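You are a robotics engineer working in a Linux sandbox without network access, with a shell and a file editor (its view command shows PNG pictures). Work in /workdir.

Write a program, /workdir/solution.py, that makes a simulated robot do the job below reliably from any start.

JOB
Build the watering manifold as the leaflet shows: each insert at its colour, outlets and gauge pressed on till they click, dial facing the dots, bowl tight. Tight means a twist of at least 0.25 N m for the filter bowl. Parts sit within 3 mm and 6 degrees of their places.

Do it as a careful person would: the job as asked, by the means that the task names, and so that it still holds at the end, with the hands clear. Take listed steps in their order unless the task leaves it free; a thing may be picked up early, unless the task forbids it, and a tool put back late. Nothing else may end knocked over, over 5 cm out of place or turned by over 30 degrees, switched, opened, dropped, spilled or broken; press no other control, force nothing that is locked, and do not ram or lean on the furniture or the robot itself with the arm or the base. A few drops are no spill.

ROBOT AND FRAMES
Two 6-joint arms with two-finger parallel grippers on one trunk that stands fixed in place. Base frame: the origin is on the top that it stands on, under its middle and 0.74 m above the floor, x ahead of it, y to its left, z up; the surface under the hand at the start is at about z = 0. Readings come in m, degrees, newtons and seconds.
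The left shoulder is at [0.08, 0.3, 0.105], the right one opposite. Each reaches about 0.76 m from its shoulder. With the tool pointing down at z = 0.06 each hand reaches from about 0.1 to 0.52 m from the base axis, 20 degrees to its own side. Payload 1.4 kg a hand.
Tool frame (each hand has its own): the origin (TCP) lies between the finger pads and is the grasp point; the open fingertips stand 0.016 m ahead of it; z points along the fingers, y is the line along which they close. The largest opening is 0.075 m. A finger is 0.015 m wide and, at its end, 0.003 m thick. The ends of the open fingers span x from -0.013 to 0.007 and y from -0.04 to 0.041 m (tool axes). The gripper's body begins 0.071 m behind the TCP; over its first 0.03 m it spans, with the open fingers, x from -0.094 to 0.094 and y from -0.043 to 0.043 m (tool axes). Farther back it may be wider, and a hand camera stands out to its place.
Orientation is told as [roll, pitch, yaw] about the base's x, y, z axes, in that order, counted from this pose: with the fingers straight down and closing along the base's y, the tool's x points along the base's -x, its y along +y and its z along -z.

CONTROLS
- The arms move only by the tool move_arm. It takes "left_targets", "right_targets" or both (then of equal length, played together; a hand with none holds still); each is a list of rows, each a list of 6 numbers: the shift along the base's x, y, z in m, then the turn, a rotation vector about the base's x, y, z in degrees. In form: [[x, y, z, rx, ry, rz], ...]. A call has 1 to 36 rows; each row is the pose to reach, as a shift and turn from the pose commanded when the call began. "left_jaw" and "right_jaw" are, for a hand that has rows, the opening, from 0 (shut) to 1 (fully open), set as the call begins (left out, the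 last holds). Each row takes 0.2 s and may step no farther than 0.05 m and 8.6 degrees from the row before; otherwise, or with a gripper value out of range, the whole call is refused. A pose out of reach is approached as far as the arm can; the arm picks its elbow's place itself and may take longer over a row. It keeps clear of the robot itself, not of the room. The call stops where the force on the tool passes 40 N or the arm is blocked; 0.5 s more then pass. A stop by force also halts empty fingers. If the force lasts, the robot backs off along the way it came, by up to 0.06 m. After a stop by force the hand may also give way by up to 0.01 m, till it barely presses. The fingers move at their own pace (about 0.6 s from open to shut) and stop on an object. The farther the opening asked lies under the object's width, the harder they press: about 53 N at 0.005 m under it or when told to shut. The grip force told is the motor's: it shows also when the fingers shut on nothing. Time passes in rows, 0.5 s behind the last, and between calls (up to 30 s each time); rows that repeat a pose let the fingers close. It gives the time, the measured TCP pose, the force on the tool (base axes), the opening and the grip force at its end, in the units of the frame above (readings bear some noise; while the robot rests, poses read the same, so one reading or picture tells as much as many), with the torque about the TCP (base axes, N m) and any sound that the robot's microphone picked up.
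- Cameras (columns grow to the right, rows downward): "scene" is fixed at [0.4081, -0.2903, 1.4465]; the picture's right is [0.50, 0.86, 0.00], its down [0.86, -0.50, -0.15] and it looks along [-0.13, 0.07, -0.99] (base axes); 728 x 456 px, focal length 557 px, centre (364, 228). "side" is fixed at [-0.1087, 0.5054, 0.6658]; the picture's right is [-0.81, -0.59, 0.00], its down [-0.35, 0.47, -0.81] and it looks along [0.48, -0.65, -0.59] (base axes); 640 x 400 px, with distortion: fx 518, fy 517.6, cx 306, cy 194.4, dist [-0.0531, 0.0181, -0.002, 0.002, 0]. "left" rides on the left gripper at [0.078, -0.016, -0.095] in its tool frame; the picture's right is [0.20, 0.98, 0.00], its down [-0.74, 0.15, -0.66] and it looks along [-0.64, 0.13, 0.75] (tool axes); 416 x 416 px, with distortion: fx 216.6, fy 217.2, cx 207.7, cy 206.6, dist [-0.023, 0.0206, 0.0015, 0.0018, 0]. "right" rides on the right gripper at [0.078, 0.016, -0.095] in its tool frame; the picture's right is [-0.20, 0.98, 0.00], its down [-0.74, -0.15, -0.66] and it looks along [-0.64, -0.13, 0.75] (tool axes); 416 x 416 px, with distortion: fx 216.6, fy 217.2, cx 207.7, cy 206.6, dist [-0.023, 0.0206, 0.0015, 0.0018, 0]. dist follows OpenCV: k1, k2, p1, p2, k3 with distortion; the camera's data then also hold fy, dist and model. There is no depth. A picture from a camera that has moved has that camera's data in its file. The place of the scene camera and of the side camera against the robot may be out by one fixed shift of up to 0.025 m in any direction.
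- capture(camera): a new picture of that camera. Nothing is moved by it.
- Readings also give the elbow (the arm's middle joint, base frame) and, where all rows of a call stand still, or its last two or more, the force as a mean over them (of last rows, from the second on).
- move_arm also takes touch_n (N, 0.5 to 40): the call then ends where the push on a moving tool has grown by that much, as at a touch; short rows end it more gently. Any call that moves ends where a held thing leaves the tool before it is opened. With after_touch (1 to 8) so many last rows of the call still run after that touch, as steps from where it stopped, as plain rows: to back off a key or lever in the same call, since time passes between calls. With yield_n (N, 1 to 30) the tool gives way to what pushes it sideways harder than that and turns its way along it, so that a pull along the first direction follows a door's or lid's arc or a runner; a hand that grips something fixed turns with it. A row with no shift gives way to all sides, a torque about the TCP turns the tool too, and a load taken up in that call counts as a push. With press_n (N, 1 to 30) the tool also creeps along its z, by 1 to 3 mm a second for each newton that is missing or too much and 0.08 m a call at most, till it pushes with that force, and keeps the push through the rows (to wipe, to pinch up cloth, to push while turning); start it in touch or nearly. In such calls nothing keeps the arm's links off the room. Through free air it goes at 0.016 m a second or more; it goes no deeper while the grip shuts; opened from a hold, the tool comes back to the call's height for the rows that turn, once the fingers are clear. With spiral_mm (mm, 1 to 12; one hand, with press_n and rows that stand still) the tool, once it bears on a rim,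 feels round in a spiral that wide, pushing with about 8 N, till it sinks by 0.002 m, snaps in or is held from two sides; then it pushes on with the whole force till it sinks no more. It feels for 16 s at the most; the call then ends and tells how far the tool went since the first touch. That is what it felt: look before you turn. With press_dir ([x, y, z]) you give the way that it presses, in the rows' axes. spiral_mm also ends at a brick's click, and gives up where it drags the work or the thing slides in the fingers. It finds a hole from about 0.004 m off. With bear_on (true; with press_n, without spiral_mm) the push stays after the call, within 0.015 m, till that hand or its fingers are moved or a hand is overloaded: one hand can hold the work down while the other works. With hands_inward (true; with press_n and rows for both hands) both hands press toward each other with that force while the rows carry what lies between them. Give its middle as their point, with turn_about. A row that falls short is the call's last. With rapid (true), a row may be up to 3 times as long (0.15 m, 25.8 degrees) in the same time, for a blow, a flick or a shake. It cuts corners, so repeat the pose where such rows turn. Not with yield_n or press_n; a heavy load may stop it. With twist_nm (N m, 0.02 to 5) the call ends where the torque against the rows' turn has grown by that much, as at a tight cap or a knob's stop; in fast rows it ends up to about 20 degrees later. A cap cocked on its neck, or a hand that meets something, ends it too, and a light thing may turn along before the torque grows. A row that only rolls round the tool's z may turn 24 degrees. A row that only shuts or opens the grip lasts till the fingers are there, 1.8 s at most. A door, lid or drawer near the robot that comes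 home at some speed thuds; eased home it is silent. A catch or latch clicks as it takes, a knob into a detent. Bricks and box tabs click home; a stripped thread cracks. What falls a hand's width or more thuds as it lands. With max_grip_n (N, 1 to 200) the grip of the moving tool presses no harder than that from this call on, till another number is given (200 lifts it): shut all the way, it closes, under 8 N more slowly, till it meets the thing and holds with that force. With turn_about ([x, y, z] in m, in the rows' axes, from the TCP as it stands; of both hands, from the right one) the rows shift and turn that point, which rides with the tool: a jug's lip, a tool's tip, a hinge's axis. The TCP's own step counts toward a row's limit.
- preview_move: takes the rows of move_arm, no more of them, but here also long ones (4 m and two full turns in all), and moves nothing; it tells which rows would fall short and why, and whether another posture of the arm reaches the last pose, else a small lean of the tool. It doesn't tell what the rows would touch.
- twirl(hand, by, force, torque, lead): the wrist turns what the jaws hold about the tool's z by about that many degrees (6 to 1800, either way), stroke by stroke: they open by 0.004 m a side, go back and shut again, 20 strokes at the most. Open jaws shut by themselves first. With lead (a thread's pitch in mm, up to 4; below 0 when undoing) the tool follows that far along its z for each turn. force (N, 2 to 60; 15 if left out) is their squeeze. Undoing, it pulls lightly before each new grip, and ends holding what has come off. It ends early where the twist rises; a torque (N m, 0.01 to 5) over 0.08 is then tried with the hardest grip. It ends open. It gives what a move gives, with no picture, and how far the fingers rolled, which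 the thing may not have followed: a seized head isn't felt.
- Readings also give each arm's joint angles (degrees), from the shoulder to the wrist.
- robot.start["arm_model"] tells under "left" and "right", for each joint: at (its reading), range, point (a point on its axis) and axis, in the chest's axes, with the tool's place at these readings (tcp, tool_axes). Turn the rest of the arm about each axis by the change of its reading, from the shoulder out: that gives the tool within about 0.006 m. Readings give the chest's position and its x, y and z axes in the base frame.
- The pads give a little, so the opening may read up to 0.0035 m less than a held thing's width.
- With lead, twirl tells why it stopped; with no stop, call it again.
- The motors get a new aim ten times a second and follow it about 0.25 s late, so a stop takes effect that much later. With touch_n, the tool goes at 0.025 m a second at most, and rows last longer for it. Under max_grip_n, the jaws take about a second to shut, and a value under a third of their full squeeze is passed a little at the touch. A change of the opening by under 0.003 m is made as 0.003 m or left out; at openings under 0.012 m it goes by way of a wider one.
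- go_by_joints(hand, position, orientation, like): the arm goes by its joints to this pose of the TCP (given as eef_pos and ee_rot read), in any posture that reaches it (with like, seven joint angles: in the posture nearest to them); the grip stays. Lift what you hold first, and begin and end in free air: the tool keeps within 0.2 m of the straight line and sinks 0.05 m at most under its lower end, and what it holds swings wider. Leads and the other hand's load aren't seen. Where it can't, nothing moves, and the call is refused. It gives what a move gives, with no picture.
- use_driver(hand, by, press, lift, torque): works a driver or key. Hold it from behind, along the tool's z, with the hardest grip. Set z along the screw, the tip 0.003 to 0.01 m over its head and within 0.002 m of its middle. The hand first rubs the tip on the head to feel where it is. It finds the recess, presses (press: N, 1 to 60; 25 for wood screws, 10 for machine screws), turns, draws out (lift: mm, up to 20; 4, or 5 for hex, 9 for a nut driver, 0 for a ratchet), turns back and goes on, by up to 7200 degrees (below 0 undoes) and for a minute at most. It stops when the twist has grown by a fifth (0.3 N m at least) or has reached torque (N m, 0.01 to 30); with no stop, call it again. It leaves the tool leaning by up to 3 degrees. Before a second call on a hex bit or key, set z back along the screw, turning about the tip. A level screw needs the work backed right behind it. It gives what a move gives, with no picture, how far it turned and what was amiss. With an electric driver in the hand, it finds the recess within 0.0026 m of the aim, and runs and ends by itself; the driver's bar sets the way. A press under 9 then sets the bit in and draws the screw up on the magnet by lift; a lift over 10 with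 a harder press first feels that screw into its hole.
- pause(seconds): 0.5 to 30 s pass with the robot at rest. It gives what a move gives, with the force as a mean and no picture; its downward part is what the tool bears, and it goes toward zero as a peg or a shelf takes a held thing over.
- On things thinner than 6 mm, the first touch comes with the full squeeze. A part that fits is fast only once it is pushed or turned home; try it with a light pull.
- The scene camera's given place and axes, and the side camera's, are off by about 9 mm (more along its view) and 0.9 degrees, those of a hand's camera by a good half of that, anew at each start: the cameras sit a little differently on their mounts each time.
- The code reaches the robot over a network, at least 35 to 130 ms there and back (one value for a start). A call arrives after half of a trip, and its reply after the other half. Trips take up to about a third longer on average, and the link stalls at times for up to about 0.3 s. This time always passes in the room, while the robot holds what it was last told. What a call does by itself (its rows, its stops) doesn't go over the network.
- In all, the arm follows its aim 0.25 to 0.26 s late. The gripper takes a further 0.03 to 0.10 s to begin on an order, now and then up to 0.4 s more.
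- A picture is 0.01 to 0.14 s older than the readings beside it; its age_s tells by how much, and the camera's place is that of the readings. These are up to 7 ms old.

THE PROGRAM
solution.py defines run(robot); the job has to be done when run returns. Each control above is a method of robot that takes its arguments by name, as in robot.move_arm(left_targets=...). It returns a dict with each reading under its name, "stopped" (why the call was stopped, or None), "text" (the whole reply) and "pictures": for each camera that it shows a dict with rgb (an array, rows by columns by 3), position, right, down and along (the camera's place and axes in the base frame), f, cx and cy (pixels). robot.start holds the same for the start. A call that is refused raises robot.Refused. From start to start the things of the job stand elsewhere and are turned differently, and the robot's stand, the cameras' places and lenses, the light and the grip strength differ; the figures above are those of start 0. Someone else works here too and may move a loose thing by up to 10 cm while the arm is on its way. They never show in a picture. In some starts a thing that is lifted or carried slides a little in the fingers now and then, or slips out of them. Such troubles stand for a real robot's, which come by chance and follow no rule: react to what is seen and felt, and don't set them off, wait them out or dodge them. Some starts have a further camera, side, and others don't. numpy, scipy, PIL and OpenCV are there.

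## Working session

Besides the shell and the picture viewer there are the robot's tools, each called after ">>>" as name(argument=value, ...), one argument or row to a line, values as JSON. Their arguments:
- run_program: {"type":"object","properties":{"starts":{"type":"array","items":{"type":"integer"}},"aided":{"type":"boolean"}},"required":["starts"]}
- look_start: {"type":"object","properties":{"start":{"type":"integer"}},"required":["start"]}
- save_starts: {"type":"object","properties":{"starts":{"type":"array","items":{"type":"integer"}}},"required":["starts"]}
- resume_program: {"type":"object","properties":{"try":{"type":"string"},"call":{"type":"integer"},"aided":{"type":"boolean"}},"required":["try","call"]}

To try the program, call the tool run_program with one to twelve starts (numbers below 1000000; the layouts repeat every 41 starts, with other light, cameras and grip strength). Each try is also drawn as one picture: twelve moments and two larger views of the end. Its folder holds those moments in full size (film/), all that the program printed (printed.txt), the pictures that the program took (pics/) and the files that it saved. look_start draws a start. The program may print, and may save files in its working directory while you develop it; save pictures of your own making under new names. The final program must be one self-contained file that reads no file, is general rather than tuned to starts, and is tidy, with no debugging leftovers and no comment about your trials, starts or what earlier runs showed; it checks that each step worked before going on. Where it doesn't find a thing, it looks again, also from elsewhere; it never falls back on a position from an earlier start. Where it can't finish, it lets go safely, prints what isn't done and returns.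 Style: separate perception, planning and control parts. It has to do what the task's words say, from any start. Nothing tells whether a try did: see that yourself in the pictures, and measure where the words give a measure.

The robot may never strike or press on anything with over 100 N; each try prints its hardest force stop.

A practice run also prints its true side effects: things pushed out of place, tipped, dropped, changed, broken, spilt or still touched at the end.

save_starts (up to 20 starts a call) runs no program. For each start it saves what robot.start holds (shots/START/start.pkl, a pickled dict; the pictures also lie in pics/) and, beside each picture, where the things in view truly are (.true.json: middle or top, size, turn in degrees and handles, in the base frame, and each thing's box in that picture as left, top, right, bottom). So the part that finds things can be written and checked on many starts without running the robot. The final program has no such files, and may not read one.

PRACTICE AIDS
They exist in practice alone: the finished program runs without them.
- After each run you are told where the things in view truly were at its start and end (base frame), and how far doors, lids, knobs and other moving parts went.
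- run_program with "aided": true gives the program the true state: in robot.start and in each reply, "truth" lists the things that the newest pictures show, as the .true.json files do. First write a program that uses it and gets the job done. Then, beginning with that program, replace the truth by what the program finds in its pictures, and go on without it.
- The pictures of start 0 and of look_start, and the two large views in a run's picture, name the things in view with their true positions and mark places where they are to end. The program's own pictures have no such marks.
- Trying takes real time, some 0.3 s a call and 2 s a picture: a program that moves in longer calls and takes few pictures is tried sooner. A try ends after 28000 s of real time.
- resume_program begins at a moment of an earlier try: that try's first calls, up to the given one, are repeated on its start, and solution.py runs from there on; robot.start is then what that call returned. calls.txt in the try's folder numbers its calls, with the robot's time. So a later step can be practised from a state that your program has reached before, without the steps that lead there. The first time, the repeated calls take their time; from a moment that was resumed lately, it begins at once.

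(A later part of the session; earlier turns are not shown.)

```bash
cd /workdir && head -c 29000 src/f_job.py
```

```text
# ======================================================================================
# The job
# ======================================================================================

GRIP_FORCE = {"screen": 15, "bowl": 30}
CLICKING, LOOSE_FITS = ("outlet", "gauge"), ("ring", "screen")
PUSHES, FIRM_PUSH = (5, 10, 16, 22, 28, 34), 25     # N
MOST_BEND = 17.0                        # of a joint in a push; for more, the part is taken again from above
RETRY_OFFSETS = (0, 1.5, -1.5)          # toward the camera's side, for the tries with one grasp
THREAD_PITCH, THREAD_TURNS = 3.0, 3.2
BOWL_HOLD, BOWL_OPENING = inverse(shift(z=48) @ DOWN @ shift(5, 0, 0)), 64
# The bowl is run on with a grip that slips before the thread can suffer, then tightened with firmer ones.
# The twists are readings, which hold some 0.1 N m of the wrist's own friction.
RUNNING_GRIP, TIGHTENING_GRIPS, SNUG_TWIST, TIGHT_TWIST = 12, (24, 40), 0.24, 0.55
MISHAPS = (Setback, ValueError, IndexError, cv2.error)      # a picture may leave a fit with nothing to work on


@dataclass
class Load:
    """A part in a hand, with the hold that it had when it was last known for sure."""
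    arm: Arm
    kind: str
    grasp: Grasp
    anchor: np.ndarray
    entries: int = 0        # how often it was lowered into its seat

    @property
    def part(self):
        return Thing(self.kind, self.arm.tool @ self.grasp.hold)

    @property
    def is_gripped(self):
        return -3.5 < self.arm.opening - self.grasp.width < 4


class Job:
    def __init__(self, robot):
        self.robot = robot
        self.arms = [Arm(robot, "right"), Arm(robot, "left")]
        self.arms[1].reluctance = 2.5
        self.world = None
        self.load = None
        self.begun = None           # the part that was let go last, while it is known to be there
        self.misled = None          # where the camera was for a part that then wasn't picked up
        self.astray = None          # where a part was last known that has gone to some other place

    # ----- Getting about. -----

    def room(self, arm, without=None):
        return room_for(arm, self.arms, self.world, without)

    def hand(self, arm):
        """Points of the hand and of what it holds, with wide margins while the arm isn't calibrated."""
        opening = round(arm.opening)
        points, margins = hand_points(arm.side, opening, opening)
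        if self.load is not None and self.load.arm is arm:
            held = place(self.load.grasp.hold, SHAPES[self.load.kind].points[::4])
            points, margins = np.vstack([points, held]), np.r_[margins, np.ones(len(held))]
        return points, margins + (30 if len(arm.calibration.sightings) < 4 else 0)

    def nearest_arm(self, point):
        return min(self.arms, key=lambda arm: length(point - ARM_BASE[arm.side]) + 60 * arm.reluctance)

    def travel(self, arm, goal):
        """Takes the arm to a posture, once the other one is out of the way."""
        for other in self.arms:
            if other is not arm and length(other.joints - other.waiting) > 5:
                self.park(other)
        arm.find_aim()
        path = plan_route(arm, self.room(arm), goal, self.hand(arm))
        if path is None:
            raise Setback("there is no free way")
        arm.follow([path[0], *path[:-1], *path[-2:]])

    def lift(self, arm):
        """Raises the hand off the work."""
        hand = self.hand(arm)
        arm.line(arm.calibration.tool(raised(arm, arm.joints, hand, place(arm.tool, hand[0])[:, 2].min() + 25)), 7)

    def park(self, arm, swings=None):
        arm.find_aim()
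        for swing in swings or ((-55, -20, 20) if arm.side == "right" else (20, 0, -20)):
            path = plan_route(arm, self.room(arm), folded(swing), self.hand(arm))
            if path is not None:
                arm.follow(path)
                arm.waiting = arm.joints
                return
        raise Setback(f"the {arm.side} arm can't be drawn back")

    # ----- Seeing. -----

    def hide_robot(self, view, arms):
        hide_robot(view, {arm.side: arm.joints + arm.calibration.error(arm.joints) for arm in arms}, 20)

    def survey(self):
        """Takes in the scene camera's picture, with the board as its landmark."""
        picture = self.robot.capture(camera="scene")["pictures"]["scene"]
        view = View(picture, told_camera(picture))
        seen = find_board(view).pose
        if self.world is None:
            self.world = World(flat(*seen[:2, 3], heading(seen[:, 0])))
        view.pose = self.world.board @ inverse(seen) @ view.pose
        self.hide_robot(view, self.arms)
        view.picture = picture  #DBG
        self.world.survey(view)
        shot(view, self.world.things, "survey")  #DBG

    def calibrate(self, arm):
        """Learns how the arm truly stands, from several views of the board."""
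        calibration, leading = arm.calibration, arm is self.arms[0]
        for tour in range(3):
            if len(calibration.sightings) >= 6:
                return
            for posture in calibration_views(arm, self.room(arm), self.world.board, self.hand(arm), tour):
                self.travel(arm, posture)
                view, board = arm.look(), self.world.board
                pivot = view.on_plane([view.centre - (0, 60)], 30)[0]
                doubt = np.interp(len(calibration.sightings), (0, 1, 4), (70, 25, 10))
                fit = sight_board(view, board, self.world.mounted(), pivot, doubt)
                trace("calibrate", posture.round(), fit and (fit.support, fit.share, gap(board, fit.pose, place(inverse(board), pivot))))  #DBG
                if fit is not None:
                    calibration.add(arm.joints, view, fit, place(inverse(board), pivot))
                    self.world.move(calibration.solve(board, leading) @ inverse(board))
        if len(calibration.sightings) < 6:
            arm.reluctance += 5
            raise Setback(f"the {arm.side} hand's camera doesn't find the board")

    def look_at(self, arm, point, **options):
        """A close picture of the point."""
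        self.calibrate(arm)
        for posture in itertools.islice(viewpoints(arm, self.room(arm), point, self.hand(arm), **options), 1):
            self.travel(arm, posture)
            view = arm.look()
            self.hide_robot(view, [other for other in self.arms if other is not arm])
            return view
        raise Unseen("there is no place to look from")

    def search(self, seat):
        """Looks for the seat's part: in the seat, from above, and then from near by all over the bench."""
        start, self.astray = self.world.board[:3, 3] if self.astray is None else self.astray, None
        if length((start - seat.pose(self.world.board)[:3, 3])[:2]) < 25 and start[2] > 0:
            with contextlib.suppress(Setback):
                return self.verify(self.nearest_arm(start), seat)
        self.astray = None
        for swings in (None, (35, 0)):
            self.park(self.arms[0], swings)
            self.park(self.arms[1])
            self.survey()
            if self.world.loose(seat.kind):
                return None
        for point in search_points(self.world, start * (1, 1, 0) + 15 * UP):
            with contextlib.suppress(Setback):
                view = self.look_at(self.nearest_arm(point), point, distances=(230, 280))
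                self.world.observe(view, point, 220)
                shot(view, self.world.things, "search_" + seat.kind)  #DBG
            if self.world.loose(seat.kind):
                return None
        raise Setback("it isn't seen anywhere")

    def choose(self, seat):
        """The arm and the loose part with which the seat is easiest to fill."""
        options = []
        for part in self.world.loose(seat.kind):
            transfer = plan_part(part, seat, self.arms, self.world)
            arm, cost = (transfer.arm, transfer.cost) if transfer else (self.nearest_arm(part.middle), 100)
            options.append((cost, arm, part))
        return min(options, key=lambda option: option[0])[1:]

    def sight_part(self, arm, part, **options):
        """Takes in a close picture of a part and its neighbours. Gives it, and the part as it shows there or None."""
        view, known = self.look_at(arm, part.middle, **options), list(self.world.things)
        self.world.observe(view, part.middle, 170)
        shot(view, self.world.things, "inspect_" + part.kind)  #DBG
        seen = min((thing for thing in self.world.loose(part.kind) if thing not in known),
                   key=lambda thing: length(thing.middle - part.middle), default=None)
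        if seen is not None and (part not in self.world.things or length(seen.middle - part.middle) < 40):
            self.world.forget(part)
            return view, seen
        return view, None

    def inspect(self, arm, part):
        """The part as close pictures show it."""
        seen = None
        with contextlib.suppress(Unseen):
            is_upright_bowl = part.kind == "bowl" and not 45 < lean(part.pose) < 135
            view, seen = self.sight_part(arm, part, slant=35 if is_upright_bowl else 15, avoid=self.misled)
            self.misled = view.eye
            if seen is None:
                view, seen = self.sight_part(arm, part, slant=30, avoid=view.eye, distances=(210, 260, 330))
            if seen is not None and seen.kind in COLOURS:
                seen = self.sight_part(arm, seen, slant=35, avoid=view.eye)[1] or seen
                cross_check(view, seen)
            for _ in range(2):
                if seen is not None and seen.kind == "gauge" and (abs(facing(view, seen.pose)) < 0.45 or seen.share < 0.5):
                    view, again = self.sight_part(arm, seen, slant=45, avoid=view.eye, axis=seen.pose[:3, 1])
                    seen = again or seen
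        if seen is None:
            self.world.doubt(part)
            self.astray = part.middle
            raise Setback("it isn't where it was seen")
        return seen

    def check_load(self):
        """Measures how the part sits in the hand; gives the rest of the picture."""
        load = self.load
        arm, view = load.arm, load.arm.look()
        if not load.is_gripped:
            raise Setback("it has slipped")
        fit = sight_load(self.world.unblocked(view.unmasked(), load.part), load.kind, arm.tool, load.anchor)
        hold = inverse(arm.tool) @ fit.pose
        slide = gap(load.anchor, hold, SHAPES[load.kind].middle)
        trace("load", slide, fit.support, fit.share, arm.opening)  #DBG
        shot(view, [Thing(load.kind, fit.pose)], "load")  #DBG
        if fit.share > 0.35:
            load.grasp.hold = hold
            if length(slide * (1, 1, 1, 0.5, 0.5, 0.5)) > 4:
                load.anchor = hold
        return view.without(load.part.points)

    def sight_seat(self, view, seat, board):
        """The board as a picture near the seat shows it."""
        fit = sight_uprights(view, board) if seat.kind == "gauge" else None
        fit = fit or sight_board(view, board, self.world.mounted(), place(board, (seat.x, 0, 50)), 2.5)
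        trace("sight", fit and (fit.support, fit.share, gap(board, fit.pose, (seat.x, 0, 50))))  #DBG
        return fit.pose if fit else board

    def views_of(self, arm, part):
        """Pictures of a part in its seat that are slanted enough to tell its height, as many as are asked for."""
        view = arm.look()
        sight = view.eye - part.middle
        if part.kind != "gauge" and length(sight) < 200 and unit(sight)[2] < np.cos(22 * RAD):
            yield view
        for _ in range(2):
            view = self.look_at(arm, part.middle, slant=50, avoid=view.eye, axis=self.world.board[:3, 1])
            yield view

    def verify(self, arm, seat, part=None):
        """Measures how a part stands in its seat."""
        self.world.forget(part)
        part, self.begun = Thing(seat.kind, seat.pose(self.world.board), seat.kind in PEGS), None
        self.world.things.append(part)
        try:
            for view in self.views_of(arm, part):
                board = self.sight_seat(view.without(part.points), seat, self.world.board)
                view = self.world.unblocked(view, part)
                fit = sight_seated(view, seat.kind, seat.pose(board))
                trace("verify", seat.name, gap(seat.pose(np.eye(4)), inverse(board) @ fit.pose), fit.support, fit.share, truth_near(fit.pose))  #DBG
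                shot(view, [Thing(part.kind, fit.pose, part.kind in PEGS)], "verify")  #DBG
                if bears_out(view, part, fit):
                    part.pose, self.begun = self.world.board @ inverse(board) @ fit.pose, part
                    if seat.is_filled(self.world.board, part.pose):
                        break
        finally:
            if self.begun is None:
                self.world.forget(part)
                self.astray = part.middle
        if self.begun is None:
            raise Setback("it isn't seen in its place")

    # ----- Handling. -----

    def reach_around(self, part, transfer):
        """Lowers the open fingers around a part, a little aside if they are held up. Gives the pose that was meant."""
        arm, grasp = transfer.arm, transfer.grasp
        arm.grip(grasp.opening + 20)
        self.travel(arm, arm.joints_for(shift(z=25) @ transfer.pick))
        view = self.world.unblocked(arm.look(), part)
        fit = sight_placed(view, part)
        trace("pregrasp", gap(part.pose, fit.pose, part.shape.middle), fit.support, fit.share)  #DBG
        shot(view, [Thing(part.kind, fit.pose, part.sunk)], "pregrasp")  #DBG
        if not bears_out(view, part, fit):
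            self.astray = part.middle if part.middle[2] > BODY_TOP else None
            raise Setback("it isn't where it was seen")
        meant, part.pose = fit.pose @ inverse(part.pose) @ transfer.pick, fit.pose
        room, hand = self.room(arm, part), hand_points(arm.side, grasp.opening, grasp.opening)
        for least in (0, 2, 3.5):
            goal = roomier(room, hand, transfer.pick, least) @ meant
            arm.line(shift(z=16) @ goal, jaw=grasp.opening)
            arm.settle(shift(z=16) @ goal, 1.2 if length(gap(goal, meant)) < 0.5 else 0.8, (0, 0, 10), 3)
            arm.line(goal, 8)
            arm.settle(goal, 1.0, (0, 0, 10), 3)
            trace("reached", gap(meant, goal)[:2], gap(goal, arm.tool), arm.force)  #DBG
            if gap(goal, arm.tool)[2] < 4.5:
                return meant
        grasp.cost += 3
        raise Setback("the fingers are held up")

    def pick(self, part, transfer):
        """Closes the hand on a part."""
        arm, grasp = transfer.arm, transfer.grasp
        self.calibrate(arm)
        meant = self.reach_around(part, transfer)
        hold = between_fingers(inverse(arm.tool) @ meant @ grasp.hold, grasp.hold)
        arm.grip(0, GRIP_FORCE.get(part.kind, 200))
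        trace("gripped", arm.opening)  #DBG
        load = Load(arm, part.kind, Grasp(hold, grasp.width, grasp.opening), hold)
        if not load.is_gripped:
            arm.grip(grasp.opening)
            grasp.cost += 1
            raise Setback("the fingers didn't get hold of it")
        self.world.forget(part)
        self.load, self.misled, arm.clicks = load, None, 0

    def release(self):
        """Opens the hand and lifts it off the part, which is given back."""
        arm, part = self.load.arm, self.load.part
        arm.grip(self.load.grasp.opening)
        self.load = None
        self.world.things.append(part)
        self.lift(arm)
        return part

    def carry(self, transfer):
        """Takes the part in the hand to just over where the transfer puts it. Gives its pose there."""
        self.travel(transfer.arm, transfer.arm.joints_for(shift(z=transfer.station.rise) @ transfer.put))
        return transfer.put @ self.load.grasp.hold

    def set_down(self, pose):
        """Lowers the part to the pose and lets go."""
        self.check_load()
        arm, hold = self.load.arm, self.load.grasp.hold
        tool = pose @ inverse(hold)
        arm.line(shift(z=6) @ tool)
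        arm.settle(shift(z=6) @ tool, 1.2, place(hold, SHAPES[self.load.kind].middle), 2)
        arm.descend([shift(z=z) @ tool for z in (3, 0, -2, -4, -6, -8)])
        arm.relax()
        trace("set down", gap(pose, self.load.part.pose), arm.force)  #DBG
        self.begun = self.release()
        self.begun.pose = pose

    def enter(self, seat, spin):
        """Brings the part over its seat by eye and lowers it in. Gives the board as the hand sees it."""
        load, arm, board = self.load, self.load.arm, self.world.board

        def tool_at(height):
            tool = over_seat(seat, board, load.grasp.hold, arm.calibration.mount, spin, height)
            return shift(*RETRY_OFFSETS[load.entries % len(RETRY_OFFSETS)] * np.cross(tool[:3, 1], -UP)) @ tool

        for rise, tries in ((8, 0), (3, 4), (3, 4)):
            board = self.sight_seat(self.check_load(), seat, board)
            goal = tool_at(seat.clear + rise)
            if length(gap(arm.tool, goal)[:3]) > 3:
                arm.line(goal)
            arm.settle(goal, 0.7, load.grasp.hold[:3, 3], tries)
        trace("aligned", gap(goal, arm.tool, load.grasp.hold[:3, 3]))  #DBG
        load.entries, seat.fast = load.entries + 1, False
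        arm.follow([arm.joints_for(tool_at(height)) for height in (seat.clear + 1, seat.clear - 1.5)])
        if seat.kind == "ring":
            arm.settle(tool_at(seat.clear - 2), 0.6, load.grasp.hold[:3, 3], 4)
        else:
            arm.descend([tool_at(height) for height in np.arange(seat.clear - 3, seat.home - 6, -2.0)])
        trace("lowered", self.off_seat(seat, board), arm.force)  #DBG
        return board

    def turn_in(self, seat, spin):
        """Turns a gauge that stands in its port to the spin. Gives the board as the hand sees it, or None."""
        load, arm, board = self.load, self.load.arm, self.world.board
        hand = hand_points(arm.side, load.grasp.width, load.grasp.width)
        for _ in range(2):
            board = self.sight_seat(self.check_load(), seat, board)
            angle = wrap(spin - heading((inverse(board) @ load.part.pose)[:, 0]))
            trace("turn in", angle, self.off_seat(seat, board), arm.force)  #DBG
            if abs(angle) > 0.7:
                tools = plan_turn(arm, self.room(arm), hand, load.part.pose[:3, 3], angle)
                if tools is None:
                    return None if abs(angle) > 2 else board
                arm.follow(arm.joints_for(np.array(tools)))
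        return board

    def off_seat(self, seat, board):
        """How far the foot of the part in the hand is from home, along the board's axes."""
        return place(inverse(seat.pose(board)), self.load.part.pose[:3, 3])

    def press_home(self, seat, board):
        """Pushes harder step by step, till the part is home, has plainly missed, or the wrist can't bear more.

        True if it has clicked; an insert needs a firm push, or one with a grasp that was taken for that.
        """
        arm, foot, force = self.load.arm, self.load.grasp.hold[:3, 3], 0
        with contextlib.suppress(Setback):
            for force in np.minimum(PUSHES, MOST_BEND / np.abs(arm.bending(foot)).max()):
                if seat.kind in CLICKING and arm.clicks:
                    break
                arm.push(force, foot)
                height = seat.home + self.off_seat(seat, board)[2]
                trace("push", force, self.off_seat(seat, board), lean(self.load.part.pose), arm.force)  #DBG
                if force > 15 and height > min(seat.clear - force / 7, seat.entered + 5):
                    break
                if force > FIRM_PUSH and height < seat.home + 1 and seat.kind not in CLICKING:
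                    break
        arm.push(0, foot)
        return arm.clicks > 0 if seat.kind in CLICKING else force > FIRM_PUSH or self.load.entries == 0

    def screw_down(self, seat, board):
        """Turns the bowl on, stroke by stroke. True once it is tight."""
        arm, height = self.load.arm, seat.entered
        spin = heading((inverse(board) @ arm.tool @ BOWL_HOLD)[:, 0])

        def tool_at(angle, sunk=0.0):
            return seat.pose(board, height - sunk) @ turn(2, angle) @ inverse(BOWL_HOLD)

        def turn_to(angle, gripping=True):
            angles = np.linspace(spin, angle, int(abs(angle - spin) / 7) + 2)[1:]
            sunk = (1 + THREAD_PITCH * (first - angles) / 360) * gripping
            arm.follow([arm.joints_for(tool_at(*step)) for step in zip(angles, sunk)])
            trace("  turn", angle, arm.twist, arm.opening, arm.reply[arm.side + "_grasp_force"], arm.force)  #DBG
            return angle

        hand = hand_points(arm.side, self.load.grasp.width, BOWL_OPENING)
        first, last = stroke_ends(arm, self.room(arm), hand, tool_at, spin)
        self.load.grasp.opening, turned = BOWL_OPENING, 0.0
        arm.grip(BOWL_OPENING)
        arm.line(tool_at(spin))
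        while first - last > 40 and turned < 360 * (THREAD_TURNS + 2):
            arm.grip(BOWL_OPENING)
            spin = turn_to(first, gripping=False)
            arm.settle(tool_at(first), 0.8)
            arm.grip(0, RUNNING_GRIP)
            while spin > last + 20 and (spin == first or arm.twist < SNUG_TWIST):
                spin = turn_to(max(spin - 40, last + 18))
            for force in TIGHTENING_GRIPS if arm.twist >= SNUG_TWIST else ():
                arm.grip(0, force)
                for _ in range(6):
                    spin = turn_to(spin - 1.5)
                    if arm.twist > TIGHT_TWIST:
                        arm.relax()
                        return True
            turned += first - spin
        return False

    def check_entered(self, seat, board):
        """Makes sure that the part in the hand is far enough in its seat to stay there. Gives the board."""
        board = self.sight_seat(self.check_load(), seat, board)
        trace("fastened", self.off_seat(seat, board))  #DBG
        if seat.home + self.off_seat(seat, board)[2] > min((seat.clear + seat.entered) / 2, seat.entered + 14, seat.clear - 6):
            raise Setback("it doesn't go in")
        return board

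    def fasten(self, seat, board):
        """Makes the part in the hand fast in its seat, lets go of it and looks at it."""
        arm = self.load.arm
        if seat.kind in (*COLOURS, *CLICKING):
            seat.fast |= self.press_home(seat, board)
        else:
            arm.relax()
        if seat.kind != "ring" and not arm.clicks:
            board = self.check_entered(seat, board)
        if seat.kind == "bowl":
            seat.fast = self.screw_down(seat, board)
        self.verify(arm, seat, self.release())

    def leave_in(self, seat, board):
        """Lets go of a part that stands loosely in its seat, in order to take it again in another way."""
        self.load.arm.relax()
        pose = inverse(self.check_entered(seat, board)) @ self.load.part.pose
        part = self.begun = self.release()
        part.pose, part.sunk = seat.pose(self.world.board, seat.entered - 2) @ turn(2, heading(pose[:, 0])), True

    def end_in(self, seat, board, transfer):
        (self.fasten if transfer.is_last else self.leave_in)(seat, board)

    def tamp(self, seat):
        """Presses a ring that has cocked on the neck down with the fingertips."""
        ring, self.begun = self.begun, None
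        arm = self.nearest_arm(ring.middle)
        tools = plan_tamp(arm, self.room(arm, ring), seat, self.world.board, ring)
        if tools is None:
            raise Setback("the hand can't get at it")
        arm.grip(TAMP_OPENING)
        self.travel(arm, arm.joints_for(tools[0]))
        aside = self.sight_seat(arm.look().without(ring.points), seat, self.world.board) @ inverse(self.world.board)
        _, start, end = aside @ np.array(tools)
        arm.line(start)
        arm.settle(start, 0.8, (0, 0, FINGER_TIP), 4)
        for tool in np.linspace(start, shift(z=-4) @ end, 4)[1:]:
            arm.line(tool, 3)
        trace("tamped", gap(end, arm.tool), arm.force)  #DBG
        self.lift(arm)
        self.verify(arm, seat, ring)

    def rake(self, part):
        """Draws a part nearer that lies too far off to be gripped."""
        for arm in sorted(self.arms, key=lambda arm: length(part.middle - ARM_BASE[arm.side])):
            is_far = length(part.middle - ARM_BASE[arm.side]) > 600
            tools = plan_rake(arm, self.room(arm, part), part) if is_far else None
            if tools is not None:
                self.calibrate(arm)
                arm.grip(0, 10)
                self.travel(arm, arm.joints_for(tools[0]))
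                arm.settle(tools[0], 2, (0, 0, FINGER_TIP), 3)
                trace("rake", arm.side, part.middle, tools[1][:3, 3], gap(tools[0], arm.tool))  #DBG
                arm.line(tools[1], 5)
                arm.line(tools[2], 3)
                return self.lift(arm)
        raise Setback("the hand can't get at it")

    def deliver(self, seat):
        """Takes the part in the hand to its seat, or to where it can be taken again in a better way."""
        load = self.load
        regrasp = load.entries >= len(RETRY_OFFSETS)
        transfer = plan_part(load.part, seat, self.arms, self.world, (load.arm, load.grasp), regrasp)
        if transfer is None:
            raise Setback("there is no place for it")
        trace("deliver", transfer.cost, transfer.chain)  #DBG
        pose = self.carry(transfer)
        if transfer.station.seat is None:
            self.set_down(pose)
        else:
            self.end_in(seat, self.enter(seat, transfer.spin(self.world.board)), transfer)

    def fetch(self, seat):
        """Picks up a part for the seat. One that stands in the seat already is made fast instead."""
        known = self.begun is not None and self.begun.kind == seat.kind
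        part = self.begun if known else self.inspect(*self.choose(seat))
        if seat.has_cocked(self.world.board, part):
            self.begun = part
            return self.tamp(seat)
        transfer, self.begun = plan_part(part, seat, self.arms, self.world), None
        if transfer is None:
            return self.rake(part)
        trace("fetch", part.middle, lean(part.pose), transfer.cost, transfer.chain, transfer.grasp.hold[:3, 3], transfer.grasp.opening)  #DBG
        self.pick(part, transfer)
        if seat.holds(self.world.board, part.pose) and transfer.station.seat is seat:
            board = self.turn_in(seat, transfer.spin(self.world.board)) if seat.kind == "gauge" else self.world.board
            if board is not None:
                return self.end_in(seat, board, transfer)
        self.lift(transfer.arm)
        self.check_load()

    def advance(self, seat):
        """Takes one step toward filling the seat. True once it is filled."""
        if self.load is not None:
            self.deliver(seat)
        elif self.astray is not None or not self.world.loose(seat.kind):
            self.search(seat)
        else:
            self.fetch(seat)
        part = self.begun
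        is_fast = seat.fast or seat.kind in LOOSE_FITS
        if part is None or part.kind != seat.kind or not is_fast or not seat.is_filled(self.world.board, part.pose):
            return False
        part.pose, part.mounted, self.begun = seat.pose(self.world.board), True, None
        return True

    def recover(self):
        """Gets the hands clear after a setback, and finds out whether the part is still held."""
        for arm in self.arms:
            if length(arm.joints - arm.waiting) > 5:
                with contextlib.suppress(Setback):
                    arm.follow([raised(arm, arm.joints, self.hand(arm), min(arm.tool[2, 3] + 15, 150))])
        if self.load is not None and self.load.arm.opening < 2:
            self.load, self.astray = None, self.load.part.middle

    def put_away(self):
        """Puts down a part that is still in a hand."""
        for _ in range(3):
            if self.load is not None:
                try:
                    transfer = plan_put_down(self.load.part, self.arms, self.world, (self.load.arm, self.load.grasp))
                    if transfer is not None:
                        self.set_down(self.carry(transfer))
                except MISHAPS:
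                    self.recover()

    # ----- The whole job. -----

    def fill(self, seat):
        """True once the seat is filled."""
        trace("=====", seat.name)  #DBG
        setbacks = []
        for _ in range(30):
            try:
                if self.advance(seat):
                    return True
            except MISHAPS as setback:
                print(f"{seat.name}: {setback}")
                trace("SETBACK", setback, "" if isinstance(setback, Setback) else __import__("traceback").format_exc())  #DBG
                self.recover()
                setbacks.append(str(setback))
                if len(setbacks) > 3 and len(set(setbacks[-4:])) == 1 and self.loa
```

```bash
cd /workdir && tail -c +29001 src/f_job.py; cat x0.py xa.py xr.py
```

```text
d is None or len(setbacks) > 10:
                    break
        self.put_away()
        return False

    def prepare(self):
        """Finds the board, calibrates the right arm on it and surveys the bench. True if that has worked."""
        for _ in range(3):
            try:
                self.survey()
                self.park(self.arms[1])
                self.calibrate(self.arms[0])
                self.park(self.arms[0])
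                self.survey()
                return True
            except MISHAPS as setback:
                print(f"getting ready: {setback}")
                trace("SETBACK", setback, __import__("traceback").format_exc())  #DBG
        return False

    def build(self, steps):
        """Fills the seats step by step, and strikes each off. Within a step, one that fails gets another turn."""
        for seats in steps:
            for seat in seats * 2:
                if seat in seats and self.load is None and self.fill(seat):
                    seats.remove(seat)
                    checkpoint(self, seat)  #DBG
            if seats:
                return

    def withdraw(self):
        self.put_away()
        for arm in self.arms:
            with contextlib.suppress(Setback):
                self.park(arm)


def run(robot):
    job, steps = Job(robot), leaflet_steps()
    if job.prepare():
        job.build(steps)
    if job.world is not None:
        job.withdraw()
    left = [seat.name for seats in steps for seat in seats]
    print("Not done: " + ", ".join(left) if left else "The manifold is built.")
import sys,pickle,os,time,sol,copy
np.set_printoptions(precision=1,suppress=True,linewidth=190)
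class Spy:
    def __init__(s,r): s.r=r;s.start=r.start;s.Refused=r.Refused;s.log=[];s.n=0;s.t=0;s.truth=r.start.get('truth')
    def __getattr__(s,name):
        f=getattr(s.r,name)
        def g(**kw):
            out=f(**kw);s.n+=1;s.t=out.get('t',s.t)
            s.log.append((name,kw,{k:v for k,v in out.items() if k not in('pictures',)}))
            if out.get('truth'): s.truth=out['truth']
            ex={k:v for k,v in out.items() if not k.startswith(('stopped in','left_','right_','chest','right joints','left joints')) and k not in('text','truth','pictures','t','taken','stops so far') and v is not None}
            if ex: print('    #',s.n,name,ex)
            return out
        return g
PIC=[0];SPY=[None]
def tidy(a):
    if isinstance(a,(tuple,list)): return '('+' '.join(map(tidy,a))+')'
    return '%.3g'%a if isinstance(a,float) else str(a)
def trace(*a): print('%d/%.0fs'%(SPY[0].n,SPY[0].t),*map(tidy,a))
def shot(v,things,tag):
    PIC[0]+=1;name='p%03d_%s'%(PIC[0],tag)
    cv2.imwrite(name+'.jpg',overlay(v,[(t.shape,t.pose) for t in things if v.in_front(t.points).all()],1.5 if v.size[0]<500 else 1.3))
    pickle.dump((v.picture,v.pose,things,SPY[0].truth,SPY[0].n),open(name+'.pkl','wb'))
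def truth_near(pose):
    return [(t['name'].split()[-1],np.array(t['centre'])*1000,t['tilt'],t['yaw']) for t in SPY[0].truth or [] if length(np.array(t['centre'][:2])*1000-pose[:2,3]-(12,-1))<30]
sol.truth_near=truth_near;sol.trace=trace;sol.shot=shot
def save(job,tag):
    state=dict(world=copy.copy(job.world),arms=[{k:v for k,v in a.__dict__.items() if k not in('robot','reply')} for a in job.arms],n=SPY[0].n,load=job.load and (job.arms.index(job.load.arm),job.load.kind,job.load.grasp,job.load.anchor))
    pickle.dump(state,open('state_%s.pkl'%tag,'wb'));print('saved',tag,SPY[0].n)
sol.checkpoint=lambda job,seat:save(job,seat.name.replace(' at the','').replace(' ','_'))
def restore(robot,path):
    S=pickle.load(open('/workdir/runs/'+path,'rb'));job=Job.__new__(Job);job.begun=job.astray=job.misled=None;job.robot=robot;job.world=S['world'];job.arms=[]
    for d in S['arms']: a=Arm.__new__(Arm);a.clicks=0;a.adrift=False;a.__dict__.update(d);a.robot=robot;a.reply={};job.arms.append(a)
    job.load=S['load'] and Load(job.arms[S['load'][0]],*S['load'][1:]);SPY[0].n=S['n'];return job
def run(robot):
    sys.stdout=open('out.txt','w',1);robot=SPY[0]=Spy(robot)
    try: main(robot)
    except Exception:
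        import traceback;print(traceback.format_exc())
    print('END',robot.n,robot.t,time.process_time());pickle.dump(robot.log,open('calls.pkl','wb'))
def main(robot):
    prep=Job.prepare
    def p(job): ok=prep(job);save(job,"prep");print([(t.kind,t.middle.round().tolist()) for t in job.world.things]);return ok
    Job.prepare=p
    sol.run(robot)
def main(robot):
    job=restore(robot,'029_start14/state_filter_bowl.pkl')
    steps=leaflet_steps()[-1:]
    job.build(steps);job.withdraw();print('left',steps)
```

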